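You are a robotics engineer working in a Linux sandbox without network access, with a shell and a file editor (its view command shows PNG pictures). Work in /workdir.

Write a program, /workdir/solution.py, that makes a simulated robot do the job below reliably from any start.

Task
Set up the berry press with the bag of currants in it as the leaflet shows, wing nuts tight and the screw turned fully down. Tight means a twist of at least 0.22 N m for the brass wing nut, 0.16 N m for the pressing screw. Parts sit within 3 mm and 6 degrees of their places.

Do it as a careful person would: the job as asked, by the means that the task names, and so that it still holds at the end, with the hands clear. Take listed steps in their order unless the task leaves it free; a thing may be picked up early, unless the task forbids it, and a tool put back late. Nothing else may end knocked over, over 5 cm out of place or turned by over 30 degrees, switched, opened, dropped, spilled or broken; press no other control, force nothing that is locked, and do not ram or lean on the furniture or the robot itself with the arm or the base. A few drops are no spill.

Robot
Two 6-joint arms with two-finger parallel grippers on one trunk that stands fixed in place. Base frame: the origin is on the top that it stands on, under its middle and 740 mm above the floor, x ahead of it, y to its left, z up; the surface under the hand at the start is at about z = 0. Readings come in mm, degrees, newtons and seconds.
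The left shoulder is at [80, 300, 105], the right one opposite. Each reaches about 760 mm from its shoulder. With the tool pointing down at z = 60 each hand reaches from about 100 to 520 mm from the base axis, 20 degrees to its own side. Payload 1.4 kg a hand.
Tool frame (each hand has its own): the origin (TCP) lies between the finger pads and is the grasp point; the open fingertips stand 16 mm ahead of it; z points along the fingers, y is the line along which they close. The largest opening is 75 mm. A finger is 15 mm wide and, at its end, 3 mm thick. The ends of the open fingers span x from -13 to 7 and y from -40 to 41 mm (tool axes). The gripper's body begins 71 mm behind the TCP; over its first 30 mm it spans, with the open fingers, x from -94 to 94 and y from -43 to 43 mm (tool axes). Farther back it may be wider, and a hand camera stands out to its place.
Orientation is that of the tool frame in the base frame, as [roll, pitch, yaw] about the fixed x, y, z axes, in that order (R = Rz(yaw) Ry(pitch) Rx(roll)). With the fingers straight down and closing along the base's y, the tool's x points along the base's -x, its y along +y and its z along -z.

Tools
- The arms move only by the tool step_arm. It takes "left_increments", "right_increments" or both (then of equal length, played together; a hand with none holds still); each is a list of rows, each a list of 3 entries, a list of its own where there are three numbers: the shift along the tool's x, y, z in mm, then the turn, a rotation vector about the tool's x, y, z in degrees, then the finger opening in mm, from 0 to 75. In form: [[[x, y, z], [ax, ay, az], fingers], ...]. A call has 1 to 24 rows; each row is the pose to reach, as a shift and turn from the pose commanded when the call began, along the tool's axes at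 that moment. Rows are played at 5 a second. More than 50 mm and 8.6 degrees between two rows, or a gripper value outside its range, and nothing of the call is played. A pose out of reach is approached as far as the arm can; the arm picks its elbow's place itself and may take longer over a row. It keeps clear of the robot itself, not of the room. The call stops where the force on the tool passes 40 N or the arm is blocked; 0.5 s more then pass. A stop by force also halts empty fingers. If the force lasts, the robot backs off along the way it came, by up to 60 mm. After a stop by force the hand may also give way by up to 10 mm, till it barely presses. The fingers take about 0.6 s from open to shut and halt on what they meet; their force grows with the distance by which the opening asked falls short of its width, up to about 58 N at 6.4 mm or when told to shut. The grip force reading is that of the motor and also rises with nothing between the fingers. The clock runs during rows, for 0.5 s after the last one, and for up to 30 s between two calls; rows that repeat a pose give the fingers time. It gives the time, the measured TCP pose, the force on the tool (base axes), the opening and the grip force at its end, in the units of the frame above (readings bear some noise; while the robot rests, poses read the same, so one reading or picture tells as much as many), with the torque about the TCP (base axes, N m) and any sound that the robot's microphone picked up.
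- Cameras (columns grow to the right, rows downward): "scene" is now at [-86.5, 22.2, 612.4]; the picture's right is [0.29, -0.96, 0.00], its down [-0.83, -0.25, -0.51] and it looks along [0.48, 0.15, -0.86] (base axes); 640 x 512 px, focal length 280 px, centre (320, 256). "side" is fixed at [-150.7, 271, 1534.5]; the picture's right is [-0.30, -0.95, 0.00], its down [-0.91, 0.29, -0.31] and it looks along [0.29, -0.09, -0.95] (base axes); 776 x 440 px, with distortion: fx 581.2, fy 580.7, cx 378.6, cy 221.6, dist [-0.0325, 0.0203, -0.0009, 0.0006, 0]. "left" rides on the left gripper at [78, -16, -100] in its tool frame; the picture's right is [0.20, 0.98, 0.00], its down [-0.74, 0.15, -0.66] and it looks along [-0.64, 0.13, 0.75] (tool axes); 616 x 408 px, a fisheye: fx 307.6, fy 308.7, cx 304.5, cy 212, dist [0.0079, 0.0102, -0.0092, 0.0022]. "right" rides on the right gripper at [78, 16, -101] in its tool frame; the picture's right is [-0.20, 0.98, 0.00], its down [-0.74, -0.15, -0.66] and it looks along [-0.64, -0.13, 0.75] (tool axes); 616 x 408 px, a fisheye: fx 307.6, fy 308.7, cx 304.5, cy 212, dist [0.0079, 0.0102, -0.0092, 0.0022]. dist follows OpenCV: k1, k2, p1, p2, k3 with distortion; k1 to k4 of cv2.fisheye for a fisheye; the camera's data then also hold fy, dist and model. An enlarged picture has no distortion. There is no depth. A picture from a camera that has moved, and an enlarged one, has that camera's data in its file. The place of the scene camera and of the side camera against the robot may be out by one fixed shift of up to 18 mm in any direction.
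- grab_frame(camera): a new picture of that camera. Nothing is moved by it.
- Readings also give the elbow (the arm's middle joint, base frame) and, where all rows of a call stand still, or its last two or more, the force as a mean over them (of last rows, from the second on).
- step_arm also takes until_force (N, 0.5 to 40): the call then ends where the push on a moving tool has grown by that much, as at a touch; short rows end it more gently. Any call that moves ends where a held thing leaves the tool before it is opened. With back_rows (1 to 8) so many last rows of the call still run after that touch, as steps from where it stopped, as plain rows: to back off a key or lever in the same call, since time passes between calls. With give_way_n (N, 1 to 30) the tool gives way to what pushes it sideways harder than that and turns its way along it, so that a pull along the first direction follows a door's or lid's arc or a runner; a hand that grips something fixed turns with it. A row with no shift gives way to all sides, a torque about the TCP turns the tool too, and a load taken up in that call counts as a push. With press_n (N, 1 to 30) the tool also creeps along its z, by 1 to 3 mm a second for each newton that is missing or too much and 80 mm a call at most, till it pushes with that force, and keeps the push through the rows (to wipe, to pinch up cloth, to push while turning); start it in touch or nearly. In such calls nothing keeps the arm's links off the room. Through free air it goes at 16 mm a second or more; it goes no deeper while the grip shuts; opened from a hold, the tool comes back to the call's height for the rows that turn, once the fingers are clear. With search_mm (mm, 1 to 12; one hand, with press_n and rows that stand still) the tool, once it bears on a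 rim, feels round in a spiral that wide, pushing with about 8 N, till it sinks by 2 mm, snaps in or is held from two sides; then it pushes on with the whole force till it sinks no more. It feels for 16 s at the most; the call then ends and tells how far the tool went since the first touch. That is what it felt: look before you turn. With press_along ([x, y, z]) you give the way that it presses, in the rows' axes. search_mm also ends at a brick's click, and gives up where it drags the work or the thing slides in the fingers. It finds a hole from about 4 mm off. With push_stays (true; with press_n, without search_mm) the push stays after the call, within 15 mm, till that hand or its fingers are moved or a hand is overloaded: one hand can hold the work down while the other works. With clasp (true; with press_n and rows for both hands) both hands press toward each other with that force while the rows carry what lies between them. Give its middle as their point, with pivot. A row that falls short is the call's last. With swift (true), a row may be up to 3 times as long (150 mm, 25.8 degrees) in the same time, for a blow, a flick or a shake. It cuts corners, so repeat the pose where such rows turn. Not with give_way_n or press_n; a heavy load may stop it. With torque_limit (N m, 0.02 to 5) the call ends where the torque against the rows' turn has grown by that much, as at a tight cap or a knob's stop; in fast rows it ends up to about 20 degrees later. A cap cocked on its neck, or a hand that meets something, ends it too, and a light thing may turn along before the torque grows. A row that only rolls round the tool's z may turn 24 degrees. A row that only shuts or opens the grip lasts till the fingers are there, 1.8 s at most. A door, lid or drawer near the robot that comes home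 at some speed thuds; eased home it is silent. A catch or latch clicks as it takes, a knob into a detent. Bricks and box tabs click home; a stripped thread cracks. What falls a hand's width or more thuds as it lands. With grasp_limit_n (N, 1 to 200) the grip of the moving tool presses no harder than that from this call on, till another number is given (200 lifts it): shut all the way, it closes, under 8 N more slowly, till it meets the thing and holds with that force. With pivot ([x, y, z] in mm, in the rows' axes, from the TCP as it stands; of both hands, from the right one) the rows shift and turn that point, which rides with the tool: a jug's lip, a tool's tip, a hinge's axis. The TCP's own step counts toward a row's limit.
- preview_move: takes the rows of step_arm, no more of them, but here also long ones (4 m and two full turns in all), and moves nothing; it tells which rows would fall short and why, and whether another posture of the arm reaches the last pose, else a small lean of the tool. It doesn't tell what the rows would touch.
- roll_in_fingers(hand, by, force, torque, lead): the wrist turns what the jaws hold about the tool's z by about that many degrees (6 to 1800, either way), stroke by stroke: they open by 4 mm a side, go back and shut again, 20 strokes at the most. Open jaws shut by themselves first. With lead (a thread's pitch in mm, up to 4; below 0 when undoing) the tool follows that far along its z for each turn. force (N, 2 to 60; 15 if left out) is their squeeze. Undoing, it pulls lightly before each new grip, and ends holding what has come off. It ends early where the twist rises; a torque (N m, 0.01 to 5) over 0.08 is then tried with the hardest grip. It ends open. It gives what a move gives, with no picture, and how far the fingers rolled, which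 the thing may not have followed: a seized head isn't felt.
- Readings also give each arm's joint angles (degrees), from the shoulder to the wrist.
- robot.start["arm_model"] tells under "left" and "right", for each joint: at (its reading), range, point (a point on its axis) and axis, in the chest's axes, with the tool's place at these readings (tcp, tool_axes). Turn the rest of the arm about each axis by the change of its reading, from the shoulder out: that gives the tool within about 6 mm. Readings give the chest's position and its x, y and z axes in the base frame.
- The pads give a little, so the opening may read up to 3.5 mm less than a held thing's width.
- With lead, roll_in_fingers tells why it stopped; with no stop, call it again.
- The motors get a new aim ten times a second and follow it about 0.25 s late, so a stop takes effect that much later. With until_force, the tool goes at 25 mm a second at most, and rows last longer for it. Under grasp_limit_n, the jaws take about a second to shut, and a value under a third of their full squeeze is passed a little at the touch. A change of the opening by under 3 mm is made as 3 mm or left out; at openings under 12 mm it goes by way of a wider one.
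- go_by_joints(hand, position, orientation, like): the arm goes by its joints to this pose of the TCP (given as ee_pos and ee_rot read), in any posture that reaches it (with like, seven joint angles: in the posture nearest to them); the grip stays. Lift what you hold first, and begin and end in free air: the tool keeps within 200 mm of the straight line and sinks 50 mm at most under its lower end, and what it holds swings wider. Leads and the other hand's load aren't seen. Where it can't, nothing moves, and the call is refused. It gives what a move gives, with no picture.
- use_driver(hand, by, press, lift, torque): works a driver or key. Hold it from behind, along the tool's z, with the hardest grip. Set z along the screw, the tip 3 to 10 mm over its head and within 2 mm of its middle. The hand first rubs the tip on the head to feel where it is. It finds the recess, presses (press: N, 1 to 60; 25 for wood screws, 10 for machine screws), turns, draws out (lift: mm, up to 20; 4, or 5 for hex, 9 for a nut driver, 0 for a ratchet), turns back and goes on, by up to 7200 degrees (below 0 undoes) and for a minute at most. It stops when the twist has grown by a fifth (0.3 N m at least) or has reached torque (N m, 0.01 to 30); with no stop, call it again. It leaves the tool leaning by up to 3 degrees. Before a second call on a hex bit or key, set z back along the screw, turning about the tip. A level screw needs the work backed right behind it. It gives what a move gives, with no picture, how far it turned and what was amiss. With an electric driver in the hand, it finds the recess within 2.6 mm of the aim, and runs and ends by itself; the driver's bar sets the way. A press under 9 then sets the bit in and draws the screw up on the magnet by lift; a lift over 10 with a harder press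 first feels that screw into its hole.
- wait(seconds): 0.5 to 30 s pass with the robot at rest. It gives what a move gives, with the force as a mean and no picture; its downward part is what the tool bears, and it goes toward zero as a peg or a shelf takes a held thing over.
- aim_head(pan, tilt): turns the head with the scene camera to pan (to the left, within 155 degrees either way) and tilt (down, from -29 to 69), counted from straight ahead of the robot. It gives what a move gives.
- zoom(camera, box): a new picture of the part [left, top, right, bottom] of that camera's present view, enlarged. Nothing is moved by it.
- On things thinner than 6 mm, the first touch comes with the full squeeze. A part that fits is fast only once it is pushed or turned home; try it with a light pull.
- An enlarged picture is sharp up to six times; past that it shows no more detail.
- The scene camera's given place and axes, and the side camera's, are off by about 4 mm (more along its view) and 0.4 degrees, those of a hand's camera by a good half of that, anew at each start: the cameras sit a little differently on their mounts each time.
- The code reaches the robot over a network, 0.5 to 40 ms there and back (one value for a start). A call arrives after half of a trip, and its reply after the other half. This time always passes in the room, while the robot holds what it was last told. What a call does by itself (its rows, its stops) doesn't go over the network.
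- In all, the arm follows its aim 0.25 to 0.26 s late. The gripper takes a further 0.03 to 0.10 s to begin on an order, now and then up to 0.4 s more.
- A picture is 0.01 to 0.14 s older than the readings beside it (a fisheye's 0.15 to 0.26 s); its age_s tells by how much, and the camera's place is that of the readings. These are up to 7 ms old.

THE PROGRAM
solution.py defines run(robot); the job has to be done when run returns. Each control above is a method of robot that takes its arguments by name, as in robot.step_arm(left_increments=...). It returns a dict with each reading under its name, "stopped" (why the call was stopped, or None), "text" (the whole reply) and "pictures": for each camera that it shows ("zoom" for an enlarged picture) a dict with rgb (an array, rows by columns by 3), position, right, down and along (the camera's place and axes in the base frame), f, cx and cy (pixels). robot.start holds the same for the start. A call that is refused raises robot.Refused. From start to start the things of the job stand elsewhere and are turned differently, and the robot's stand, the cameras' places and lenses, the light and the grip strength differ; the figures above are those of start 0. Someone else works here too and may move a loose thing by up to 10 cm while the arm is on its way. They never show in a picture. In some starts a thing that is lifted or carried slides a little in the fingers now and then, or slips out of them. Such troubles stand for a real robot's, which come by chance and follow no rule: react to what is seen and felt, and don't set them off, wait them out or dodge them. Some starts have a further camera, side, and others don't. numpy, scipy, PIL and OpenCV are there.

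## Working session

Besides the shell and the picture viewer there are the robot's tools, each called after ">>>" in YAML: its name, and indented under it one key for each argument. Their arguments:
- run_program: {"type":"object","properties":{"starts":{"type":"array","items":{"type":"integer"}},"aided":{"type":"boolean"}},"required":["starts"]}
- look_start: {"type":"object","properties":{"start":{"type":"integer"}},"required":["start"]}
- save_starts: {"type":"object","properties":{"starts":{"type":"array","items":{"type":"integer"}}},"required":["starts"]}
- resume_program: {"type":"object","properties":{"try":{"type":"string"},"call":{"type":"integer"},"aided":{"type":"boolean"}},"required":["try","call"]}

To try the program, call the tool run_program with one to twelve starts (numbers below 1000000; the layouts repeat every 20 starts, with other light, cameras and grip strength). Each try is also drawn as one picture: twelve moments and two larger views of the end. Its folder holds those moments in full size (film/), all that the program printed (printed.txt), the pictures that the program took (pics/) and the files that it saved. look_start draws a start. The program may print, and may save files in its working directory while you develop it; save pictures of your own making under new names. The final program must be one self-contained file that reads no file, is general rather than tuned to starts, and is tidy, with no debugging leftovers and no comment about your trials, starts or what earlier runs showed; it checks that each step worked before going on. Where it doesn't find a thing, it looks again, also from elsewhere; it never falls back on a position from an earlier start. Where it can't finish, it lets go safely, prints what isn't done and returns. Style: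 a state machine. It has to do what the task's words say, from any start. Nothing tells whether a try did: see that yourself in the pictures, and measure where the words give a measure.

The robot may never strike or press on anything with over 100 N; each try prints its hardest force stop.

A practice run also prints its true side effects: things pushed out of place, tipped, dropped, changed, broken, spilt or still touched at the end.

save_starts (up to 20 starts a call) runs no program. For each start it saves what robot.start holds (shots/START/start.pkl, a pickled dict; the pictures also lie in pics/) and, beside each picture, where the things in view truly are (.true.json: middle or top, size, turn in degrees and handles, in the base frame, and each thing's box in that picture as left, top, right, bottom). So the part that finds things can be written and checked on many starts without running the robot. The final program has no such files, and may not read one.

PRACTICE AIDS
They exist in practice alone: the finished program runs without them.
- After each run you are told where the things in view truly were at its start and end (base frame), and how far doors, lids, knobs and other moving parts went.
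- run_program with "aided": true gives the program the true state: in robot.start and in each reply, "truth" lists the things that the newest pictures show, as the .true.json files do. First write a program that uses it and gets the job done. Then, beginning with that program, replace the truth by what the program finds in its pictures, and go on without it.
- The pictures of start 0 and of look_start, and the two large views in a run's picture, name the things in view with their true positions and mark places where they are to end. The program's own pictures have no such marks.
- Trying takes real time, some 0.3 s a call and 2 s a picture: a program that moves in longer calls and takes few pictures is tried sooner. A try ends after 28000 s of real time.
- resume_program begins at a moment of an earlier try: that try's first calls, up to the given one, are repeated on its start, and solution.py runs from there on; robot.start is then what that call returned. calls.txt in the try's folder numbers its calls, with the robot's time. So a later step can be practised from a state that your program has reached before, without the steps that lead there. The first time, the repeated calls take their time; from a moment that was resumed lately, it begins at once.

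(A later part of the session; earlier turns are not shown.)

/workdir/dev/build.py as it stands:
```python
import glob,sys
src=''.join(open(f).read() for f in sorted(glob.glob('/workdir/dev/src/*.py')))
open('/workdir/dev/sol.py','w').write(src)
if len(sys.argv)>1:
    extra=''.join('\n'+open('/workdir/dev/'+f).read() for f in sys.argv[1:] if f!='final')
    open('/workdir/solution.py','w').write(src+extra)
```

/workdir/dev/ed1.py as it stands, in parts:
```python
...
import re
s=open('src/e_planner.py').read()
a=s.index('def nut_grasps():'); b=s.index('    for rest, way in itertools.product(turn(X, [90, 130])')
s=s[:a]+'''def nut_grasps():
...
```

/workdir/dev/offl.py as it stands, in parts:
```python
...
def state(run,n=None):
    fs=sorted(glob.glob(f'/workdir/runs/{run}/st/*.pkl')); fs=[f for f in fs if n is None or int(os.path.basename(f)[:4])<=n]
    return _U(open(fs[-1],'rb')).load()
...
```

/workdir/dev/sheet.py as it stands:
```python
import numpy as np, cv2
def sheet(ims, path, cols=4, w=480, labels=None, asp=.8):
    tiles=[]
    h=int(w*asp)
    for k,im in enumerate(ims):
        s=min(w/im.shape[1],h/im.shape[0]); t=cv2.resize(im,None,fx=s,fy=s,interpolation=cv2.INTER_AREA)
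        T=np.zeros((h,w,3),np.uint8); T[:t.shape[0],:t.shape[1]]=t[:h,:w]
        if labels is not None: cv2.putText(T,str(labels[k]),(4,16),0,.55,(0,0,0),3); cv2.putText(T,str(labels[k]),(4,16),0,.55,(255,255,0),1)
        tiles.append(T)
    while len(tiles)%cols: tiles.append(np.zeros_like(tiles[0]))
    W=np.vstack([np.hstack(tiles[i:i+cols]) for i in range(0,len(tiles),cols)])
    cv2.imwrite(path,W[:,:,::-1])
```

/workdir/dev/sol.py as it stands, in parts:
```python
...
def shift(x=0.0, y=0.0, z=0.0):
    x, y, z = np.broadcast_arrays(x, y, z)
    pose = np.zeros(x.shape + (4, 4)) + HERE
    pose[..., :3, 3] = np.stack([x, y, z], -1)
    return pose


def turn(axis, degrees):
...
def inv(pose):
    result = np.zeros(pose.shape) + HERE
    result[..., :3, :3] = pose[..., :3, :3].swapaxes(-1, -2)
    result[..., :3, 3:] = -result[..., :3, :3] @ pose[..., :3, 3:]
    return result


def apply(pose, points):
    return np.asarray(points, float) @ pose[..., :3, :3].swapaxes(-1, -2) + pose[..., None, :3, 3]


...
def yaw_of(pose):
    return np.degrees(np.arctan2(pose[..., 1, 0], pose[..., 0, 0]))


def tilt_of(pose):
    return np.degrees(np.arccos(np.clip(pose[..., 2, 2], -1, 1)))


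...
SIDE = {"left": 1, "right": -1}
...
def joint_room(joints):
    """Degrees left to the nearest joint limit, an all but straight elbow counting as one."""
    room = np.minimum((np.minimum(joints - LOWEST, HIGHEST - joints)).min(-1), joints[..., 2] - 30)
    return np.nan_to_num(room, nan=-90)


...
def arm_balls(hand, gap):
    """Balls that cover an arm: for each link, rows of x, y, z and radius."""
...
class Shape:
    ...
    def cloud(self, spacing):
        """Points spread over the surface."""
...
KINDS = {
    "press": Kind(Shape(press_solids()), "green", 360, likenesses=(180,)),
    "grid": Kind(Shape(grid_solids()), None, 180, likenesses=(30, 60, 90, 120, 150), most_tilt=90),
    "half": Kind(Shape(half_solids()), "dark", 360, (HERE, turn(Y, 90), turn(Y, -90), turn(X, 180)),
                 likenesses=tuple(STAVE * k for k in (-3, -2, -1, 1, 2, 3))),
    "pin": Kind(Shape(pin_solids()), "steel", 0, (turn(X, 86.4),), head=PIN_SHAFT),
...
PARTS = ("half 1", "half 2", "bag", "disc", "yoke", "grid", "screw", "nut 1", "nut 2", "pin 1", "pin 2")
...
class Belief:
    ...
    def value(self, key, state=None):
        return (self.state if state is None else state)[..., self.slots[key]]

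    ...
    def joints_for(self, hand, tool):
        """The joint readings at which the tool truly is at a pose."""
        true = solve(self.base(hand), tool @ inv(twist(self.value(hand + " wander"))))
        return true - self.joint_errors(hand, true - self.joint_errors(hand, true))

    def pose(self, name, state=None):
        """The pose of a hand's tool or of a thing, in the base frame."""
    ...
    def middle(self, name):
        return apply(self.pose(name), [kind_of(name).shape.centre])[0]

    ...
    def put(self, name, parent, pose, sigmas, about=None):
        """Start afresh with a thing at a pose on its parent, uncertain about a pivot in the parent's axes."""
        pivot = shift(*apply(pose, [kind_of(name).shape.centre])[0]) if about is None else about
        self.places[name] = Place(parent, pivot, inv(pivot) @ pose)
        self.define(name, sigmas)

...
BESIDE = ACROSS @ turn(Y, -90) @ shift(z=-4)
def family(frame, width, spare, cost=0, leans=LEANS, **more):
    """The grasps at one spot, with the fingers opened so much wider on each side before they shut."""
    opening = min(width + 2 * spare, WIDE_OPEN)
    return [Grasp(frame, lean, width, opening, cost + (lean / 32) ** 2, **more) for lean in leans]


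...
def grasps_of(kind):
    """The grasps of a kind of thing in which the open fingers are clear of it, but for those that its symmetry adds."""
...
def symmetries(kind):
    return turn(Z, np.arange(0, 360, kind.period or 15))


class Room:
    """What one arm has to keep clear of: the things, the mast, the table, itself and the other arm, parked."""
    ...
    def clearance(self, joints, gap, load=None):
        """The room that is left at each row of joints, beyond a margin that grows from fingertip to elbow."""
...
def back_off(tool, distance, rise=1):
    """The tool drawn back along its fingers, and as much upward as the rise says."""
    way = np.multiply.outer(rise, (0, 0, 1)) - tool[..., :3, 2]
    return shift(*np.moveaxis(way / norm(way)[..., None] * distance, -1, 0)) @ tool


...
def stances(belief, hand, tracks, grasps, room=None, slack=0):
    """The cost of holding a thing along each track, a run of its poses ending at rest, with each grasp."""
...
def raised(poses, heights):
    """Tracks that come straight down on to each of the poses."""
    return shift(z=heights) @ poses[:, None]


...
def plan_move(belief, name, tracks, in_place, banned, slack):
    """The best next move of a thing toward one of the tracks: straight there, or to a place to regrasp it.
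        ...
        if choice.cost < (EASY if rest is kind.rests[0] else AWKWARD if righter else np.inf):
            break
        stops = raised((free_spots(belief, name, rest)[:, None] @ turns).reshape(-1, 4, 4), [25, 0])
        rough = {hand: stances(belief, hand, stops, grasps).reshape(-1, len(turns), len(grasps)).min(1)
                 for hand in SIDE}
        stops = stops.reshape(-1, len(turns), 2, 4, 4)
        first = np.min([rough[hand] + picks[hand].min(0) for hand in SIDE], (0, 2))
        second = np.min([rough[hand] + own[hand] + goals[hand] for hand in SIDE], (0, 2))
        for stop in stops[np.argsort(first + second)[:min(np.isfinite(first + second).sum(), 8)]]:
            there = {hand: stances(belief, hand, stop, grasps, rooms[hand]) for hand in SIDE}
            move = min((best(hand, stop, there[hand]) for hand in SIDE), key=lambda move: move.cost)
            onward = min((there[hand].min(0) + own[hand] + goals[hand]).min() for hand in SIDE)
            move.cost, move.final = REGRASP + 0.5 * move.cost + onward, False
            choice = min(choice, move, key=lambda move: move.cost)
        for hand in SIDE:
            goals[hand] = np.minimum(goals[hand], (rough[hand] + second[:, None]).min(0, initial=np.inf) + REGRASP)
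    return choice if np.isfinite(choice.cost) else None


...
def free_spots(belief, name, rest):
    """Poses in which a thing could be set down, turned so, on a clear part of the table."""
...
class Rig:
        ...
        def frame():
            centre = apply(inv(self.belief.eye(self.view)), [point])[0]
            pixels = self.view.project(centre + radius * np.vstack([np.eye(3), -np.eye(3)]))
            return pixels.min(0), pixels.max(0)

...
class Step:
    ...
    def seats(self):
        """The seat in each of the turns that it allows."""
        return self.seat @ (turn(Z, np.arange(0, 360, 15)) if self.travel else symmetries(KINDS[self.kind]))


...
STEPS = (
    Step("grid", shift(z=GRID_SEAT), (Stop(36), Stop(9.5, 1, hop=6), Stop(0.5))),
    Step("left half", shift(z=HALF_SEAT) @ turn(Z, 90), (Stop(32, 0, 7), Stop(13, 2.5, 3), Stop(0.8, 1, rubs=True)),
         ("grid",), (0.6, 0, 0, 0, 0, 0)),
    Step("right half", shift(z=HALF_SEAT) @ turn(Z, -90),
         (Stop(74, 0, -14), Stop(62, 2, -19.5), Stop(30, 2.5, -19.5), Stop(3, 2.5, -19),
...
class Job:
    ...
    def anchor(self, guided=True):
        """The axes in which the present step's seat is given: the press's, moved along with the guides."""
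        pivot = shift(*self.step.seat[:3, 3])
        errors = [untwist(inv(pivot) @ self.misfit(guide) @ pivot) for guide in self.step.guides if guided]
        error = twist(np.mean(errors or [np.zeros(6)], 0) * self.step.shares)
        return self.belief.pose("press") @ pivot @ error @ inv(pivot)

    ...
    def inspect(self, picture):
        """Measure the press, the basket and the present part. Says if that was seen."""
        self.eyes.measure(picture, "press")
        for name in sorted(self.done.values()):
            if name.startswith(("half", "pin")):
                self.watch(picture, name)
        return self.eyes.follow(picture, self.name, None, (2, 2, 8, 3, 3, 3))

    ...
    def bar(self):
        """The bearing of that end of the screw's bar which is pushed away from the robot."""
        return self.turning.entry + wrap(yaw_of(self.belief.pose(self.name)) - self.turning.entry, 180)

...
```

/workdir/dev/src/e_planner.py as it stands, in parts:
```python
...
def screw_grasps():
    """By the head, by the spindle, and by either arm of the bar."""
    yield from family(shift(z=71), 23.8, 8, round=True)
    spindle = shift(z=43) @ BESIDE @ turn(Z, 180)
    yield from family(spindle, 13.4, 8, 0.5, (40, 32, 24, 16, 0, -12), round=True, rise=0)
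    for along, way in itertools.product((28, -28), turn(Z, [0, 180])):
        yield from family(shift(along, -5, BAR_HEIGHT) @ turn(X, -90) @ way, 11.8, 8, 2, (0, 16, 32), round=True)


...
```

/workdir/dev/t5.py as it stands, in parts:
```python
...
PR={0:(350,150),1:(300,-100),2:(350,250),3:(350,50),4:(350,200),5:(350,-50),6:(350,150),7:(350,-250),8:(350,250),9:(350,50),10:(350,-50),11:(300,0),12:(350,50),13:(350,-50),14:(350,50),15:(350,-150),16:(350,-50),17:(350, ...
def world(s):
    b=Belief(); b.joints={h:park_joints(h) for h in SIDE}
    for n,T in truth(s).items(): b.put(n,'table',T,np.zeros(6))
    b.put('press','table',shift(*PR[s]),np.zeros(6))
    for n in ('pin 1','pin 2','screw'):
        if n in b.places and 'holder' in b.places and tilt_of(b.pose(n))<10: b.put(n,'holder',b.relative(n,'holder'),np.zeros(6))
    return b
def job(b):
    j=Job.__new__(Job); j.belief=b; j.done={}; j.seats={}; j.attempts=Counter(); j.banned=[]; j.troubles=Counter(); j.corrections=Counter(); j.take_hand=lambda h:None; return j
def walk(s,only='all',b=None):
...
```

```bash
cd /workdir/dev; cat t82.py | head -40; ls ../runs/071_start168/st | grep -E "^067|^069"; W=170 ./lg 071_start168 668 700 | cut -c1-170| head -50
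```

```text
from t5 import *
for s in (0,1,2,3,5,7,11,15,17):
    out=[]
    for k in (2,3,5):
        b=world(s); j=job(b); names=['grid','half 1','half 2','pin 1','pin 2'][:k]
        for st,n in zip(STEPS,names): b.put(n,'press',st.seat@turn(Z,7*(n=='grid')),np.zeros(6)); j.done[st.title]=n
        del j.done['grid']; j.review=lambda:None
        try:
            j.move=None; r=j.plan(); m=j.move
            out.append(f"{r.__name__} {m.hand[0]}{m.grasp.lean} w{m.grasp.width} c{m.cost:.1f}" if r==j.approach else r.__name__)
        except Trouble as e: out.append('NONE')
    print(s,out)
0673_938.40_leave.pkl
0675_939.90_plan.pkl
0694_994.70_audit.pkl
0696_997.50_plan.pkl
[668 933] >l 2r 0.0 0.2 -0.0 | 0.8 -0.0 1.3 g0 @ 345.5 154.4 179.1 F 0.5 -3.1 2.9 M -0.09 0.00 0.36 gap 18.3 52.6 
[669 934] >l 2r 0.0 0.2 -0.0 | 0.8 -0.0 1.3 g0 @ 345.4 154.3 179.2 F 1.4 -3.7 3.1 M 0.25 0.03 0.41 gap 18.3 53.3 
[670 935] >l 2r 0.0 0.2 -0.0 | 0.8 -0.0 1.3 g0 @ 345.3 154.3 179.0 F -0.2 -3.5 4.5 M -0.11 0.00 0.52 gap 18.3 52.9 
[671 936] >l 2r 0.5 -0.3 0.0 | -0.9 -0.1 -2.8 g0 @ 345.4 154.1 179.1 F -1.8 1.6 0.2 M 0.10 -0.08 0.13 gap 18.3 53.4 
[672 937] >l 1r 0.0 0.0 0.0 g54 @ 344.7 154.9 178.5 F 0.8 -1.0 0.2 M -0.01 -0.01 0.00 gap 54.3 0.0 
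[673 938] >l 6r -1.3 3.4 2.0 | 17.8 0.2 30.2 g54 @ 346.0 159.1 177.3 F 1.1 -1.7 1.2 M 0.01 0.03 0.01 gap 54.3 0.1 
[673 938] == leave | right nut nut 2 wall 1157
[674 940] >l 5r -16.2 0.2 -27.6 g54 @ 347.4 158.2 211.3 F -3.6 2.0 -3.3 M 0.00 -0.06 0.00 gap 54.3 0.1 
[675 940] see l press OK q0.83 v0.09 inn -0.5 -0.2 0.8 -0.2 -0.2 -0.6 | at 348.3 247.9 0.0
[675 940] see l nut 2 OK q0.68 v0.85 inn -0.1 -0.7 0.5 -0.6 -0.1 -0.8 | press 0.0 -99.6 158.2 0.1 -0.5 -10.7
[675 940] == plan | screw nut 2 wall 1159
[675 940] == shove | screw screw wall 1160
[676 947] >l 24r 660.2 210.1 -352.8 | -88.3 -2.4 -124.8 g54 @ -213.7 693.4 185.1 F 0.5 -0.1 0.1 M 0.02 0.02 0.01 gap 54.3 0.1 
[677 947] >l 1r 0.0 0.0 0.0 g54 @ -213.6 693.5 185.0 F -0.5 -0.2 1.3 M -0.01 0.00 0.00 gap 54.3 0.1 
[678 953] >r 24r 608.7 514.0 -420.3 | -81.6 -4.5 -82.6 g0 @ 629.9 -385.0 101.4 F -6.9 1.9 -1.0 M 0.00 -0.04 -0.05 gap 0.0 40.7 
[679 955] >r 10r 98.8 380.0 -60.3 | -30.5 -1.8 -24.8 g0 @ 579.5 10.1 78.8 F 3.6 2.0 0.9 M -0.01 0.05 -0.05 gap 0.0 40.4 
[680 955] see r screw OK q0.62 v0.37 inn 1.4 -4.8 -0.6 -0.2 -0.9 0.8 | at 587.8 31.7 6.7
[681 958] >r 8r 40.1 -1.8 30.7 | 0.4 0.4 -0.5 g0 @ 577.4 10.7 28.9 F 2.4 1.1 0.3 M 0.00 0.07 -0.03 gap 0.0 41.1 
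[682 963] >r 24r 60.0 55.3 -70.7 | -0.1 0.3 0.2 g0 until_force=16 @ 475.8 10.5 30.3 F 4.3 1.8 0.8 M -0.04 0.07 0.05 gap 0.0 40.7 
[683 964] >r 4r 7.9 7.3 -9.3 g0 until_force=16 @ 462.1 10.5 30.9 F 4.1 2.3 1.1 M -0.04 0.02 0.04 gap 0.0 41.2 
[684 967] >r 11r -48.0 -7.9 -18.6 | 0.4 -1.4 -0.5 g0 @ 473.5 10.3 72.1 F 0.1 0.1 -1.0 M 0.02 -0.03 -0.01 gap 0.0 40.6 
[684 967] == hunt | screw screw wall 1179
[684 967] == search | screw screw wall 1179
[685 972] >r 24r 160.9 -537.6 -375.9 | 62.1 3.7 53.5 g0 @ 409.7 -657.0 166.2 F -4.5 4.6 -2.5 M -0.03 -0.02 -0.02 gap 0.0 40.9 
[686 976] >r 16r 231.1 -509.9 -276.0 | 50.9 4.4 53.2 g0 @ -213.0 -695.0 184.3 F 2.9 3.3 -2.5 M -0.04 -0.02 -0.03 gap 0.0 40.9 
[687 982] >l 24r 564.4 -223.8 -524.6 | 72.5 -12.8 116.0 g54 @ 409.1 190.5 218.3 F -2.4 1.2 -1.7 M -0.01 -0.05 -0.04 gap 54.3 0.0 
[688 983] >l 5r 38.8 -134.9 -16.4 | 10.9 9.0 22.4 g54 @ 338.1 74.5 177.0 F -2.5 2.6 -3.7 M -0.03 -0.02 -0.01 gap 54.3 0.1 
[689 985] >l 1r 0.0 0.0 0.0 g75 @ 338.2 74.6 177.1 F -1.1 0.2 -0.6 M -0.01 -0.03 -0.02 gap 75.0 0.1 
[690 985] see l holder OK q0.86 v1.00 inn -2.2 0.3 1.0 -0.1 0.1 0.1 | at 304.3 -167.6 0.0
[690 985] see l holder OK q0.86 v1.00 inn -0.7 -0.6 0.7 -0.1 0.1 -0.1 | at 304.4 -167.4 0.0
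[690 985] see l screw NO q0.15 v0.78 inn -2.1 0.4 1.7 -2.3 2.2 -0.5 | at 329.9 -181.2 6.0
[690 985] sift 0.59L q0.72 t86 493 14 10 | 0.59 q0.72 t86 493 14 10 | 0.55L q0.74 t86 483 18 20
[690 985] discover l screw 432.1 16.6 0.0 FOUND 496.8 13.4 6.3 tilt 86 1s
[691 989] >l 14r -71.0 57.4 97.9 | 31.5 14.7 -88.2 g75 @ 455.0 75.9 114.7 F -0.3 -0.6 0.7 M 0.04 -0.01 -0.03 gap 75.0 0.1 
[692 989] see l screw OK q0.73 v0.99 inn 2.6 0.8 0.8 0.4 -2.8 -0.3 | at 537.5 -0.1 4.1
[692 989] tint screw 0.52
[693 995] >l 23r 36.1 -45.7 9.4 | -57.7 -0.1 149.7 g75 @ 462.3 19.5 132.3 F 3.4 -3.8 0.7 M 0.00 0.00 0.00 gap 75.0 0.1 
[694 995] see l screw OK q0.60 v0.96 inn -0.5 1.2 2.1 -3.7 1.0 -5.2 | at 536.4 1.1 2.2
[694 995] tint screw 0.57
[694 995] == audit | screw screw wall 1199
[695 998] >l 10r 215.0 -184.2 -120.7 | 0.2 0.5 -40.3 g75 @ 294.4 260.3 222.3 F 1.9 -0.7 1.5 M 0.03 -0.06 -0.02 gap 75.0 0.0 
[696 998] see l half 1 OK q0.58 v0.27 inn 0.4 0.2 -1.1 -0.5 0.1 -0.2 | press 0.4 -0.3 35.6 0.0 -0.2 -90.6
[696 998] see l half 2 OK q0.59 v0.69 inn 0.2 -0.3 0.3 -0.3 0.2 0.3 | press 0.5 1.0 35.7 0.2 -0.3 90.0
[696 998] see l pin 1 OK q0.87 v0.43 inn 0.9 0.3 -0.8 -0.1 0.8 0.1 | press 72.1 0.4 53.3 0.1 0.2 -0.1
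[696 998] see l pin 1 OK q0.87 v0.43 inn 0.9 0.3 -0.8 -0.1 0.8 0.1 | press 72.1 0.4 53.3 0.1 0.2 -0.1
[696 998] see l pin 2 OK q0.56 v0.73 inn 0.3 -0.9 0.2 -0.6 0.2 1.5 | press -71.1 -0.0 51.8 0.0 -0.3 -15.4
[696 998] see l pin 2 OK q0.56 v0.73 inn 0.3 -0.9 0.2 -0.6 0.2 1.5 | press -71.1 -0.0 51.8 0.0 -0.3 -15.4
[696 998] == plan | screw screw wall 1203
[696 998] == shove | screw screw wall 1204
[697 1004] >l 11r -284.5 16.5 208.8 | 17.6 -15.0 -40.6 g0 @ 516.6 38.7 63.7 F -0.6 1.4 1.4 M 0.07 0.04 -0.02 gap 0.0 35.4 
```

```bash
cd /workdir/dev; cat t5.py | head -50; cat offl.py | head -40
```

```text
from offl import *
import sys
PR={0:(350,150),1:(300,-100),2:(350,250),3:(350,50),4:(350,200),5:(350,-50),6:(350,150),7:(350,-250),8:(350,250),9:(350,50),10:(350,-50),11:(300,0),12:(350,50),13:(350,-50),14:(350,50),15:(350,-150),16:(350,-50),17:(350,200),18:(350,200),19:(350,-50)}
def world(s):
    b=Belief(); b.joints={h:park_joints(h) for h in SIDE}
    for n,T in truth(s).items(): b.put(n,'table',T,np.zeros(6))
    b.put('press','table',shift(*PR[s]),np.zeros(6))
    for n in ('pin 1','pin 2','screw'):
        if n in b.places and 'holder' in b.places and tilt_of(b.pose(n))<10: b.put(n,'holder',b.relative(n,'holder'),np.zeros(6))
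    return b
def job(b):
    j=Job.__new__(Job); j.belief=b; j.done={}; j.seats={}; j.attempts=Counter(); j.banned=[]; j.troubles=Counter(); j.corrections=Counter(); j.take_hand=lambda h:None; return j
def walk(s,only='all',b=None):
    b=b or world(s); j=job(b); t0=time.time(); out=[]
    for step in STEPS:
        k=step.kind; txt=''; n=next(n for n in PARTS if n.startswith(k) and n not in j.done.values())
        if not any(x.startswith(k) and x not in j.done.values() for x in b.places): out.append(n+' ?'); j.done[step.title]=n; j.seats[step.title]=step.seat; b.put(n,'press',step.seat,np.zeros(6)); continue
        for it in range(4 if only=='all' or k in only else 0):
            try: j.plan()
            except Trouble: txt+='NONE'; break
            m=j.move; n=j.name; h=m.hand
            txt+=f"{h[0]}{m.grasp.lean}"+(f"w{m.grasp.width:.0f}z{m.grasp.frame[2,3]:.0f}" if k in('grid','screw') else '')+f"({m.cost:.1f})"
            if Room(b,h).route(b.joints_for(h,j.grasping(HOVER)),m.grasp.opening) is None: txt+='[NOPICK]'
            b.joints[h]=b.joints_for(h,shift(z=m.lift)@j.grasping())
            r=Room(b,h,[n]).route(b.joints_for(h,j.target(j.way[0])@m.grasp.tool),m.grasp.width,apply(inv(m.grasp.tool),kind_of(n).shape.cloud(7)))
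            txt+='[NOWAY]' if r is None else ''
            b.joints[h]=park_joints(h)
            if m.final: break
            b.put(n,'table',m.seat,np.zeros(6)); txt+='>'
        b.put(n,'press',step.seat,np.zeros(6)); j.name=n
        if step.travel and txt:
            try:
                t=(plan_strokes if k=='nut' else plan_stirring)(b,n,step.travel); txt+=f"/{t.hand[0]}{t.first-t.last:.0f}"
                j.turning=t; j.hand=t.hand
                q=b.joints_for(t.hand,t.tools(shift(*b.pose(n)[:3,3])@shift(z=ENTRY_HEIGHT),t.entry))
                if joint_room(q)<2 or Room(b,t.hand).route(q,54*(k=='nut')) is None: txt+='[NOENTRY]'
            except Trouble: txt+='/NOTURN'
        b.put(n,'press',step.seat@shift(z=-step.travel),np.zeros(6)); j.done[step.title]=n; j.seats[step.title]=step.seat
        if txt: out.append(k[:2]+':'+txt)
    print(s,' '.join(out),round(time.time()-t0),flush=True)
if __name__=='__main__':
  for s in map(int,sys.argv[2:]): walk(s,sys.argv[1])
from sol import *
import sol,pickle,time,json,glob
from sheet import sheet
np.set_printoptions(precision=2,suppress=True,linewidth=170)
def truth(s):
    th={}
    for f in glob.glob(f'/workdir/shots/{s%20}/pics/*.true.json'):
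        for t in json.load(open(f))['things']: th[(t['name'],tuple(t['centre']))]=t
    out={}
    for t in th.values():
        n=t['name']; k=[k for k in('holder','grid','half','pin','bag','disc','yoke','nut','screw','leaflet','basin') if k in n][0]
        c=t['centre']; T=shift(c[0],c[1])@turn(Z,t['yaw'])
        if k in('grid','yoke'): T=T@turn(Z,90)
        if k=='half': T=T@turn(Z,180)@shift(-26.5)
        if k=='pin': T=T@shift(z=6)
        if k=='screw': T=T@KINDS['screw'].rests[0]@shift(z=-43) if t['tilt']>45 else T@shift(z=6)
        if k=='screw' and t['tilt']>45: T[2,3]=6.6
        if k=='leaflet': T=T@turn(Z,90)@shift(-96)
        if k in('half','pin','nut'): k+=' 2' if k+' 1' in out else ' 1'
        out[k]=T
    return out
class FakeRig:
    def __init__(s,b): s.belief=b; s.gap={h:75 for h in SIDE}
def mkpic(d):
    p=Picture.__new__(Picture); p.__dict__.update(d); p.camera='scene'; return p
def draw(eyes,pic,names=None,scale=1):
    b=eyes.belief; im=cv2.resize(pic.rgb,None,fx=scale,fy=scale,interpolation=cv2.INTER_CUBIC).copy()
    for n in names or b.places:
        T=inv(b.eye(pic))@b.pose(n); f=Fit(pic,kind_of(n).shape,T,np.zeros((6,6)),eyes.cover(pic,[n]))
        for u,v in ((f.trace(T)[1]+.5)*scale-.5).round().astype(int): im[v,u]=(0,255,255)
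    return im
def load(s):
    L=pickle.load(open(f'/workdir/runs/006_start{s}/log.pkl','rb'))[:-1]
    b=Belief(); b.joints=L[0][2]; return b,Eyes(FakeRig(b)),{t:mkpic(d) for t,d,_ in L}
STARTS=[0,1,2,3,4,6,7,8,10,13,15,17]
import os
class _U(pickle.Unpickler):
    def persistent_load(s,i): return None if i=='robot' else getattr(sol,i[2:])
def state(run,n=None):
    fs=sorted(glob.glob(f'/workdir/runs/{run}/st/*.pkl')); fs=[f for f in fs if n is None or int(os.path.basename(f)[:4])<=n]
```

```bash
cd /workdir/dev; export OMP_NUM_THREADS=1; tail -8 offl.py; cat > t83.py <<'E'
from offl import *
j=state('071_start168',675)
j=j[0] if isinstance(j,tuple) else j
b=j.belief
for n in b.places: print(n,b.places[n].parent,b.middle(n).round(0),round(float(tilt_of(b.pose(n))),0))
print(b.missing, j.banned)
for h in SIDE: print(h,b.value(h+' base'),b.value(h+' zeros'),b.value(h+' sag'))
step=j.step; seats=j.anchor()@step.seats
offsets=j.anchor()@np.array([s.offset for s in step.way])@inv(j.anchor())
tracks=offsets@seats[:,None]
gs=grasps_of('screw')
for h in SIDE:
    a=stances(b,h,tracks,gs).min(0); c=stances(b,h,tracks,gs,Room(b,h,['screw'])).min(0)
    print(h,[(g.lean,g.width,round(x,1),round(y,1)) for g,x,y in zip(gs,a,c) if np.isfinite(x)])
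    starts=raised(b.pose('screw')@symmetries(KINDS['screw']),[25,0])
    a=stances(b,h,starts,gs,Room(b,h,['screw'])).min(0)
    print(' pick',[(g.lean,g.width,round(x,1)) for g,x in zip(gs,a) if np.isfinite(x)])
E
python3 t83.py
```

```text
class _U(pickle.Unpickler):
    def persistent_load(s,i): return None if i=='robot' else getattr(sol,i[2:])
def state(run,n=None):
    fs=sorted(glob.glob(f'/workdir/runs/{run}/st/*.pkl')); fs=[f for f in fs if n is None or int(os.path.basename(f)[:4])<=n]
    return _U(open(fs[-1],'rb')).load()
def picture(run,n):
    f=glob.glob(f'/workdir/runs/{run}/pics/{n:03d}_*.json')[0]; d=json.load(open(f)); d['rgb']=cv2.imread(f[:-4]+'png')[:,:,::-1].copy()
    c=f[:-5].split('_')[-1]; return Picture('scene' if c=='zoom' else c,d)
foot left table [ 60. 300.  -0.] 0.0
foot right table [  60. -300.   -0.] 0.0
leaflet table [677. 248. 132.] 0.0
press table [334. 248.  89.] 0.0
holder table [ 304. -168.   20.] 0.0
pin 1 press [420. 247.  94.] 0.0
pin 2 press [277. 249.  93.] 0.0
half 1 press [348. 221.  81.] 0.0
half 2 press [349. 275.  81.] 0.0
bag press [350. 247.  81.] 0.0
disc press [349. 246. 113.] 0.0
yoke press [350. 247. 152.] 1.0
grid press [348. 248.  38.] 0.0
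screw table [546.  16.  10.] 86.0
nut 1 press [349. 348. 169.] 1.0
nut 2 press [348. 148. 169.] 0.0
[] []
left [-6.77  1.34 -0.2   0.18 -1.28 -0.  ] [-0.12  0.64 -0.06 -1.94 -0.9   0.76] [0.   0.05 0.04 0.34 0.64 0.  ]
right [-0.76  0.44 -1.15 -0.02 -1.12  0.  ] [ 0.04  0.43 -0.51  0.72 -1.53  0.62] [0.   0.1  0.06 0.38 0.84 0.  ]
left [(32, 23.8, np.float64(1.6), np.float64(1.8)), (40, 23.8, np.float64(0.0), np.float64(0.1)), (48, 23.8, np.float64(0.0), np.float64(0.1)), (56, 23.8, np.float64(0.0), np.float64(0.1)), (40, 13.4, np.float64(3.4), np.float64(inf)), (32, 13.4, np.float64(2.9), np.float64(inf)), (24, 13.4, np.float64(2.8), np.float64(inf)), (16, 13.4, np.float64(3.4), np.float64(inf))]
 pick [(32, 11.8, np.float64(0.5))]
right []
 pick [(40, 13.4, np.float64(0.3))]
```

```bash
cd /workdir/dev; export OMP_NUM_THREADS=1; cat > t83.py <<'E'
from offl import *
import sol,inspect
j=state('071_start168',675)
b=j.belief
src=inspect.getsource(sol.plan_move).replace("            choice = min(choice, move, key","            print(stop[0,-1,:3,3],move.hand,move.cost,onward,[np.isfinite(there[h].min(0)).sum() for h in SIDE])\n            choice = min(choice, move, key").replace("        for stop in stops[","        print('rest',tilt_of(rest),len(stops),np.isfinite(first).sum(),np.isfinite(second).sum(),np.isfinite(first+second).sum())\n        for stop in stops[")
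exec(src,sol.__dict__)
step=j.step; seats=j.anchor()@step.seats
offsets=j.anchor()@np.array([s.offset for s in step.way])@inv(j.anchor())
tracks=offsets@seats[:,None]
print(sol.plan_move(b,'screw',tracks,False,[],0))
print(free_spots(b,'screw',KINDS['screw'].rests[0])[::12,:2,3].T)
E
python3 t83.py; grep -n "screw" src/b_shapes.py | head; for r in ../runs/*_start148 ../runs/*_start128 ../runs/*_start108; do grep -h "== approach | screw" $r/log.txt 2>/dev/null | cut -c1-120; done
```

```text
rest 85.6 288 160 0 0
None
[[ 270.    220.    220.    320.    170.    170.    170.    370.    170.    170.    370.    120.    120.    170.    420.    420.    470.    470.    470.    470.
   470.    470.    470.    220.  ]
 [  42.87   42.87   92.87   42.87   42.87   -7.13   92.87   42.87  -57.13  142.87   -7.13  142.87  -57.13  192.87   42.87   -7.13   42.87   -7.13   92.87  -57.13
  -107.13 -157.13 -207.13  492.87]]
146:def screw_solids():
232:    "screw": Kind(Shape(screw_solids()), "steel", 180, (turn(X, 85.6),), clarity=0.85),
240:PARTS = ("half 1", "half 2", "bag", "disc", "yoke", "grid", "screw", "nut 1", "nut 2", "pin 1", "pin 2")
[690 998] == approach | screw screw right lean 40 w13.4 cost 10.9 final False wall 1434
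[716 1031] == approach | screw screw left lean 40 w13.4 cost 7.0 final True wall 1477
```

```bash
cd /workdir/dev; export OMP_NUM_THREADS=1; cat > t83.py <<'E'
from offl import *
import sol,inspect
j=state('071_start168',675)
b=j.belief
step=j.step; seats=j.anchor()@step.seats
offsets=j.anchor()@np.array([s.offset for s in step.way])@inv(j.anchor())
tracks=offsets@seats[:,None]
print(len(seats),step.way)
gs=grasps_of('screw'); h='left'
R=Room(b,h,['screw'])
for g in gs:
    if g.width>20: continue
    a=stances(b,h,tracks,[g])[:,0]
    for r in np.flatnonzero(np.isfinite(a)):
        T=tracks[r]@g.tool; q=b.joints_for(h,np.array([*T,back_off(T[-1],20,g.rise),back_off(T[-1],40,g.rise)]))
        out=[]
        for n in ['nut 1','nut 2','yoke','press','leaflet']:
            out.append(f"{n}:{Room(b,h,['screw',n]).clearance(q,g.opening).min():.1f}")
        print(g.lean,g.width,r,round(float(yaw_of(seats[r]))),round(a[r],1),R.clearance(q,g.opening),joint_room(q).min().round(0),q[-3].round(0),*out)
E
python3 t83.py; sed -n 1,79p src/h_places.py
```

```text
24 (Stop(up=22, tolerance=0, aside=0, guided=True, hop=0, rubs=False, speed=25, force=14, beyond=0), Stop(up=10, tolerance=1.2, aside=0, guided=True, hop=6, rubs=False, speed=25, force=14, beyond=0), Stop(up=0, tolerance=0, aside=0, guided=True, hop=0, rubs=False, speed=25, force=14, beyond=2.5))
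40 13.4 14 -151 3.4 [17.32  6.84 -0.72 16.86 25.  ] 2.0 [ 23.  -9. 116.  69. -49.  99.] nut 1:13.4 nut 2:-0.7 yoke:-0.7 press:-0.7 leaflet:-0.7
32 13.4 14 -151 2.9 [ 3.42 -5.08 -6.84  6.72 22.31] 4.0 [ 26.  -9. 121.  64. -57.  96.] nut 1:7.5 nut 2:-6.8 yoke:-6.8 press:-6.8 leaflet:-6.8
24 13.4 14 -151 2.8 [ -7.62  -8.   -11.47  -2.44   9.87] 4.0 [ 27.  -8. 126.  59. -65.  95.] nut 1:-1.4 nut 2:-11.5 yoke:-11.5 press:-11.5 leaflet:-11.5
16 13.4 14 -151 3.4 [-11.52 -14.3  -16.76  -5.33   0.1 ] 3.0 [ 27.  -6. 131.  51. -73.  97.] nut 1:-5.8 nut 2:-16.8 yoke:-16.8 press:-16.8 leaflet:-16.8


# ---------------------------------------------------------------------------------- the leaflet

GRID_SEAT, HALF_SEAT = RECESS_FLOOR + 0.2, TRAY_FLOOR + 1
PIN_SEAT = HALF_SEAT + TOP_LUG - PIN_SHAFT
BAG_SEAT = GRID_SEAT + GRID_HEIGHT
DISC_SEAT = BAG_SEAT + 53
NUT_START, NUT_SEAT, NUT_PITCH = 168.6, POST_SHOULDER + YOKE_EYE, 1.75
SCREW_START, SCREW_SEAT, SCREW_PITCH = 156.3, DISC_SEAT + 27.5, 6


@dataclass(frozen=True)
class Stop:
    """A point on a part's way, given from its seat. It is steered there to a tolerance, or with none, pushed there.

    A push ends at so much force, and aims beyond the stop where the part has to bear firmly on its seat.
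    """
    up: float
    tolerance: float = 0
    aside: float = 0
    guided: bool = True
    hop: float = 0
    rubs: bool = False
    speed: float = 25
    force: float = 14
    beyond: float = 0

    @property
    def offset(self):
        return shift(0, self.aside, self.up)


@dataclass(frozen=True, eq=False)
class Step:
    """A step of the leaflet: where a part is put, in the press's axes, and the way by which it comes there.

    At guided stops the part lines up with those of the guiding steps, in the given shares of their twist.
    A threaded part is then turned down by its travel.
    """
    title: str
    seat: np.ndarray
    way: tuple
    guides: tuple = ()
    shares: tuple = (1, 1, 0, 0, 0, 1)
    travel: float = 0

    @property
    def kind(self):
        return self.title.split()[-1]

    @property
    def seats(self):
        """The seat in each of the turns that it allows."""
        return self.seat @ (turn(Z, np.arange(0, 360, 15)) if self.travel else symmetries(KINDS[self.kind]))


BASKET = ("left half", "right half")
PIN_WAY = (Stop(80), Stop(66, 0.8, hop=6), *(Stop(up, speed=10, force=8) for up in (57, 47, 32, 21, 11)),
           Stop(4, 1.2, guided=False, rubs=True))
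NUT_WAY = (Stop(23), Stop(11.5, 0.9, hop=6), Stop(1))
STEPS = (
    Step("grid", shift(z=GRID_SEAT), (Stop(36), Stop(9.5, 1, hop=6), Stop(0.5))),
    Step("left half", shift(z=HALF_SEAT) @ turn(Z, 90), (Stop(32, 0, 7), Stop(13, 2.5, 3), Stop(0.8, 1, rubs=True)),
         ("grid",), (0.6, 0, 0, 0, 0, 0)),
    Step("right half", shift(z=HALF_SEAT) @ turn(Z, -90),
         (Stop(74, 0, -14), Stop(62, 2, -19.5), Stop(30, 2.5, -19.5), Stop(3, 2.5, -19),
          Stop(0.5, 1.3, -18, rubs=True), Stop(0.5, 1.1, -0.3, rubs=True)), ("left half",), (0.8, 0.5, 1, 0, 0, 0.6)),
    Step("front pin", shift(-LUG_SPACING, 0, PIN_SEAT), PIN_WAY, BASKET),
    Step("back pin", shift(LUG_SPACING, 0, PIN_SEAT), PIN_WAY, BASKET),
    Step("bag", shift(z=BAG_SEAT), (Stop(100), Stop(86, 2.5), Stop(40), Stop(8), Stop(2, 0.8))),
    Step("disc", shift(z=DISC_SEAT),
         (Stop(48), Stop(32, 0.9, hop=6), Stop(22), Stop(8, guided=False), Stop(3, 1, guided=False)), BASKET),
    Step("yoke", shift(z=POST_SHOULDER), (Stop(48), Stop(36, 0.8, hop=6), Stop(25), Stop(0.5))),
    Step("left nut", shift(0, POST_SPACING, NUT_START), NUT_WAY, travel=NUT_START - NUT_SEAT),
    Step("right nut", shift(0, -POST_SPACING, NUT_START), NUT_WAY, travel=NUT_START - NUT_SEAT),
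    Step("screw", shift(z=SCREW_START), (Stop(22), Stop(10, 1.2, hop=6), Stop(0, beyond=2.5)), ("yoke",),
         travel=SCREW_START - SCREW_SEAT),
)
```

```bash
cd /workdir/dev; export OMP_NUM_THREADS=1; sed -n 140,160p src/b_shapes.py; grep -n "holder" src/b_shapes.py src/g_eyes.py | head -20; sed -n 300,325p src/g_eyes.py; time python3 t5.py screw 0 1 2 3 4 5 6 7 8 9 10 11 12 13 14 15 16 17 18 19
```

```text
def nut_solids():
    wing = [(x, y, z) for x, z in ((9, 0.5), (20.9, 11.9), (20.5, 19.5), (15.3, 22), (9, 11.5)) for y in (-2.2, 2.2)]
    return [tube(6.1, 10.5, 0, 12)] + [hull(wing, end) for end in turn(Z, [0, 180])]


def screw_solids():
    return [lathe([(0, 0), (5.3, 0), (6.7, 1.4), (6.7, 68.1), (11.9, 68.1), (11.9, 86), (0, 86)]),
            tube(0, 5.9, -52.4, 52.4, shift(z=BAR_HEIGHT) @ turn(Y, 90)),
            ball(8.2, shift(52.4, 0, BAR_HEIGHT)), ball(8.2, shift(-52.4, 0, BAR_HEIGHT))]


def holder_solids():
    holes = [tube(0, radius, -0.2, 0.1, shift(*hole[:2, 3], HOLDER_TOP))
             for radius, hole in ((8.5, SCREW_HOLE), (4.35, PIN_HOLES[0]), (4.35, PIN_HOLES[1]))]
    return [box((-41.7, 41.7), (-54.7, 54.7), (0, HOLDER_TOP))] + holes


def foot_solids():
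    outline = [(sx * x, sy * y, z) for x, y in ((35.2, 93.5), (29, 99.7))
               for sx in (1, -1) for sy in (1, -1) for z in (-0.1, 0)]
src/b_shapes.py:152:def holder_solids():
src/b_shapes.py:233:    "holder": Kind(Shape(holder_solids()), None, 360, likenesses=(180,)),
src/b_shapes.py:241:THINGS = ("press", "holder", *PARTS)
src/g_eyes.py:226:        if name == "holder":
src/g_eyes.py:227:            self.look_into_holder(picture if picture.camera != "scene" else
src/g_eyes.py:255:        if name != "holder" and all(guess.quality < CONVINCING for guess in good):
src/g_eyes.py:269:            if name in self.belief.missing and ("holder" in self.belief.places or not name.startswith("pin")):
src/g_eyes.py:273:        """Measure the loose things round a point, forget those that have plainly gone, and look into the holder."""
src/g_eyes.py:280:                elif name == "holder":
src/g_eyes.py:281:                    self.look_into_holder(picture)
src/g_eyes.py:300:    def look_into_holder(self, picture):
src/g_eyes.py:302:        if not self.measure(picture, "holder", on_top(1, 1)):
src/g_eyes.py:305:        taken = [self.belief.relative(name, "holder") for name in self.belief.places if name.startswith("pin")]
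src/g_eyes.py:309:                if (self.choose(picture, pins[0], "holder", [hole], (0.6, 0.6, 0.3, 1.5, 1.5, 0))
src/g_eyes.py:310:                        or self.choose(picture, pins[0], "holder", jammed, (1.2, 1.2, 2.5, 3, 3, 0), GOOD_MATCH)):
src/g_eyes.py:314:            self.choose(picture, "screw", "holder", poses, (0.7, 0.7, 0.3, 1.5, 1.5, 12), 0.65)
    def look_into_holder(self, picture):
        """Find the pins in their holes, all the way down or not, and the screw if it stands in its own."""
        if not self.measure(picture, "holder", on_top(1, 1)):
            return
        pins = [name for name in self.belief.missing if name.startswith("pin")]
        taken = [self.belief.relative(name, "holder") for name in self.belief.places if name.startswith("pin")]
        for hole in PIN_HOLES:
            if pins and all(norm(pose[:2, 3] - hole[:2, 3]) > 10 for pose in taken):
                jammed = hole @ shift(z=np.arange(0, 36, 7))
                if (self.choose(picture, pins[0], "holder", [hole], (0.6, 0.6, 0.3, 1.5, 1.5, 0))
                        or self.choose(picture, pins[0], "holder", jammed, (1.2, 1.2, 2.5, 3, 3, 0), GOOD_MATCH)):
                    pins.pop(0)
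        if "screw" in self.belief.missing:
            poses = SCREW_HOLE @ turn(Z, np.arange(0, 180, 30))
            self.choose(picture, "screw", "holder", poses, (0.7, 0.7, 0.3, 1.5, 1.5, 12), 0.65)

    def survey(self):
        """Set the scene camera right by the arms' feet, then find the things on the table."""
        for hand in SIDE:
            self.belief.put("foot " + hand, "table", shift(*shoulder(hand)[:2, 3]), np.zeros(6))
            self.glance("foot " + hand)
        views = [self.top_view(self.rig.close_up((700, y, 60), 420), (800, y), 300, 500) for y in (-300, 300)]
        for name in ("leaflet", "basin"):
            if name not in self.belief.places:
                self.identify(name, views)
        self.identify_missing([self.top_view(self.rig.close_up((*tile, 20), 230), tile, 150) for tile in TILES])
0 sc:r32w13z43(5.6)/l0 1
1 sc:r0w13z43(8.8)>l40w13z43(5.2)/r0 2
2 sc:r0w13z43(9.5)>l32w13z43(6.1)/l0 2
3 sc:r0w12z77(7.1)>l24w13z43(3.2)/l0 1
4 sc:l16w13z43(3.1)/l0 1
5 sc:r24w13z43(3.2)/r0 1
6 sc:r0w12z77(9.7)>r32w13z43(5.6)/l0 2
7 sc:r32w13z43(6.5)/r0 1
8 sc:l40w13z43(8.9)/l0 1
9 sc:l32w13z43(3.3)/l0 1
10 sc:r32w24z71(6.3)/r0 1
11 sc:r0w13z43(7.9)>r40w13z43(4.7)/l0 1
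12 sc:r0w13z43(6.3)>l24w13z43(2.9)/l0 1
13 sc:r24w13z43(3.0)/r0 0
14 sc:l24w13z43(2.9)/l0 1
15 sc:r-12w13z43(9.8)>r24w13z43(5.8)/r0 3
16 sc:r16w13z43(4.6)/r0 1
17 sc:r0w12z77(7.0)>l16w13z43(3.0)/l0 1
18 sc:l32w12z77(7.7)>l16w13z43(3.2)/l0 1
19 sc:r24w13z43(3.0)/r0 0
real	0m22.778s
user	0m22.355s
sys	0m0.193s
```

```bash
cd /workdir/dev; export OMP_NUM_THREADS=1; cat > t84.py <<'E'
from t5 import *
import sol
def final_world(s,rg,upto):
    b=world(s); j=job(b)
    for h in SIDE:
        for k,sg in ((' base',[4,4,3,.5,.5,.5]),(' zeros',[1,1,1,2,2,2])): b.state[b.slots[h+k]]+=rg.normal(0,sg)
    for step in STEPS[:upto]:
        n=next(n for n in PARTS if n.startswith(step.kind) and n not in j.done.values())
        b.put(n,'press',step.seats[rg.integers(len(step.seats))]@shift(z=-step.travel),np.zeros(6)); j.done[step.title]=n
    return b,j
def cand():
    for z in (43,36,30):
        for way,leans in ((180,(64,56,48,40,32,24)),(0,(-48,-40,-32,-24))):
            yield from family(shift(z=z)@BESIDE@turn(Z,way),13.4,8,0.5,leans,round=True,rise=0)
if __name__=='__main__':
  surface=cKDTree(KINDS['screw'].shape.cloud(2))
  gs=list(cand())
  cl=[(surface.query(apply(g.tool,arm_balls('left',round(g.opening))[6][:,:3]))[0]-arm_balls('left',round(g.opening))[6][:,3]).min() for g in gs]
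  res={}
  for s in (2,7,8,4,1):
    P=[];Q=[]
    for k in range(6):
        rg=np.random.default_rng(k); b,j=final_world(s,rg,10); step=j.step
        tracks=(j.anchor()@np.array([x.offset for x in step.way])@inv(j.anchor()))@(j.anchor()@step.seats)[:,None]
        P.append(np.min([stances(b,h,tracks,gs,Room(b,h,['screw'])).min(0) for h in SIDE],0))
        if k==0:
            stops=raised((free_spots(b,'screw',KINDS['screw'].rests[0])[:,None]@symmetries(KINDS['screw'])).reshape(-1,4,4),[25,0])
            h='left' if PR[s][1]>0 else 'right'
            Q=stances(b,h,stops,gs,Room(b,h,['screw'])).min(0)
    res[s]=(np.array(P),Q)
  for i,g in enumerate(gs):
    print(int(g.frame[2,3]),g.lean,f'{cl[i]:.1f}',' | '.join(f"{np.isfinite(P[:,i]).sum()} {np.median(P[:,i]):.1f} p{Q[i]:.1f}" for P,Q in res.values()))
E
python3 t84.py
```

```text
43 64 4.3 0 inf pinf | 0 inf pinf | 0 inf pinf | 1 inf pinf | 0 inf pinf
43 56 7.3 2 inf p0.9 | 0 inf p0.9 | 2 inf p0.9 | 3 inf p0.9 | 2 inf p0.9
43 48 7.9 5 3.5 p0.3 | 4 3.3 p0.3 | 5 3.5 p0.3 | 5 2.5 p0.3 | 6 3.1 p0.3
43 40 8.0 6 3.0 p0.3 | 6 3.0 p0.3 | 6 3.0 p0.3 | 6 1.9 p0.3 | 6 2.2 p0.3
43 32 7.9 5 3.2 p0.3 | 6 3.4 p0.3 | 5 3.2 p0.3 | 6 1.7 p0.3 | 6 3.4 p0.3
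43 24 7.9 3 inf p0.3 | 2 inf p0.3 | 3 inf p0.3 | 6 1.8 p0.3 | 0 inf p0.3
43 -48 -4.2 6 0.1 pinf | 6 0.1 pinf | 6 0.1 pinf | 6 0.1 pinf | 6 0.1 pinf
43 -40 -2.0 6 0.1 p0.7 | 6 0.1 p0.7 | 6 0.1 pinf | 6 0.1 pinf | 6 0.1 p1.0
43 -32 0.9 6 0.1 p0.5 | 6 0.1 p0.5 | 6 0.1 p0.6 | 6 0.1 pinf | 6 0.1 p3.2
43 -24 4.2 6 0.1 p0.4 | 6 0.1 p0.4 | 6 0.1 p0.4 | 6 0.1 p0.5 | 6 0.1 pinf
36 64 6.6 1 inf pinf | 0 inf pinf | 1 inf pinf | 2 inf pinf | 0 inf pinf
36 56 7.9 4 3.8 p1.1 | 2 inf p1.1 | 4 3.8 p1.1 | 4 3.1 p1.1 | 3 inf p1.1
36 48 7.9 5 2.9 p0.4 | 5 3.2 p0.4 | 5 2.9 p0.4 | 6 2.1 p0.4 | 6 2.7 p0.4
36 40 7.8 6 2.8 p0.3 | 6 2.9 p0.3 | 6 2.8 p0.3 | 6 1.7 p0.3 | 6 2.1 p0.3
36 32 7.8 6 3.0 p0.3 | 6 3.0 p0.3 | 6 3.0 p0.3 | 6 1.6 p0.3 | 6 2.8 p0.3
36 24 7.8 3 inf p0.3 | 2 inf p0.3 | 3 inf p0.3 | 6 1.7 p0.3 | 0 inf p0.3
36 -48 -5.5 6 0.1 pinf | 6 0.1 pinf | 6 0.1 pinf | 6 0.1 pinf | 6 0.1 pinf
36 -40 -3.6 6 0.2 p0.7 | 6 0.1 p0.7 | 6 0.2 pinf | 6 0.1 pinf | 6 0.1 p1.0
36 -32 1.6 6 0.2 p0.5 | 6 0.1 p0.5 | 6 0.2 p0.6 | 6 0.1 p0.9 | 6 0.1 pinf
36 -24 6.7 6 0.1 p0.4 | 6 0.1 p0.4 | 6 0.1 p0.4 | 6 0.1 p0.4 | 6 0.1 pinf
30 64 7.8 1 inf pinf | 0 inf pinf | 1 inf pinf | 3 inf pinf | 1 inf pinf
30 56 7.9 5 3.3 p1.4 | 3 inf p1.4 | 5 3.3 p1.4 | 5 2.7 p1.4 | 5 3.2 p1.4
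30 48 7.9 5 2.7 p0.4 | 6 2.9 p0.4 | 5 2.7 p0.4 | 6 1.9 p0.4 | 6 2.2 p0.4
30 40 7.9 6 2.6 p0.4 | 6 2.5 p0.4 | 6 2.6 p0.4 | 6 1.5 p0.4 | 6 2.1 p0.4
30 32 7.8 6 2.9 p0.4 | 6 3.4 p0.4 | 6 2.9 p0.4 | 6 1.5 p0.4 | 6 2.6 p0.4
30 24 7.8 3 inf p0.4 | 3 inf p0.4 | 3 inf p0.4 | 6 1.6 p0.4 | 0 inf p0.4
30 -48 -5.6 6 0.2 pinf | 6 0.2 pinf | 6 0.2 pinf | 6 0.2 pinf | 6 0.2 pinf
30 -40 -3.1 6 0.2 p0.7 | 6 0.2 p0.7 | 6 0.2 pinf | 6 0.2 pinf | 6 0.2 pinf
30 -32 2.4 6 0.2 p0.5 | 6 0.2 p0.5 | 6 0.2 p0.6 | 6 0.2 p0.6 | 6 0.2 pinf
30 -24 7.9 6 0.2 p0.5 | 6 0.2 p0.4 | 6 0.2 p0.5 | 6 0.2 p0.5 | 6 0.2 pinf
```

```bash
cd /workdir/dev; export OMP_NUM_THREADS=1; python3 - <<'E'
p='src/e_planner.py'; s=open(p).read()
old='''    """By the head, by the spindle, and by either arm of the bar."""
    yield from family(shift(z=71), 23.8, 8, round=True)
    spindle = shift(z=43) @ BESIDE @ turn(Z, 180)
    yield from family(spindle, 13.4, 8, 0.5, (40, 32, 24, 16, 0, -12), round=True, rise=0)
'''
new='''    """By the head, by the spindle with the camera toward its tip or its head, and by either arm of the bar."""
    yield from family(shift(z=71), 23.8, 8, round=True)
    spindle = shift(z=43) @ BESIDE
    yield from family(spindle @ turn(Z, 180), 13.4, 8, 0.5, (48, 40, 32, 24, 16, 0, -12), round=True, rise=0)
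    yield from family(shift(z=-5) @ spindle, 13.4, 8, 5, (-12, -24), round=True, rise=0)
'''
assert old in s
open(p,'w').write(s.replace(old,new))
E
python3 build.py x_dev.py; python3 t5.py screw 0 1 2 3 4 5 6 7 8 9 10 11 12 13 14 15 16 17 18 19
cat > t85.py <<'E'
from t5 import *
def noisy(s,k):
    b=world(s); rg=np.random.default_rng([s,k])
    for h in SIDE:
        for key,sg in ((' base',[4,4,3,.5,.5,.5]),(' zeros',[1,1,1,2,2,2])): b.state[b.slots[h+key]]+=rg.normal(0,sg)
    return b
if __name__=='__main__':
  for k in map(int,sys.argv[1].split(',')):
    for s in range(20): walk(s,'all',noisy(s,k))
E
(python3 t85.py 0,1 > o1.txt 2>&1 &) ; timeout 540 python3 t85.py 2,3 > o2.txt 2>&1; wc -l o1.txt o2.txt; grep -E "NO|Err" o1.txt o2.txt
```

```text
0 sc:r32w13z43(5.6)/l0 1
1 sc:r0w13z43(8.8)>l40w13z43(5.2)/r0 2
2 sc:r-12w13z38(5.9)/l0 1
3 sc:r0w12z77(7.1)>l24w13z43(3.2)/l0 1
4 sc:l16w13z43(3.1)/l0 1
5 sc:r24w13z43(3.2)/r0 1
6 sc:r-12w13z38(7.4)/l0 1
7 sc:r-12w13z38(6.2)/r0 1
8 sc:l40w13z43(8.9)/l0 1
9 sc:l32w13z43(3.3)/l0 1
10 sc:r32w24z71(6.3)/r0 1
11 sc:r0w13z43(7.9)>r40w13z43(4.7)/l0 2
12 sc:r-12w13z38(6.2)/l0 1
13 sc:r24w13z43(3.0)/r0 0
14 sc:l24w13z43(2.9)/l0 1
15 sc:r16w12z77(9.3)>r48w13z43(5.2)/r0 2
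16 sc:r16w13z43(4.6)/r0 1
17 sc:r0w12z77(7.0)>l16w13z43(3.0)/l0 1
18 sc:l32w12z77(7.7)>l16w13z43(3.2)/l0 1
19 sc:r24w13z43(3.0)/r0 1
   40 o1.txt
   40 o2.txt
   80 total
```

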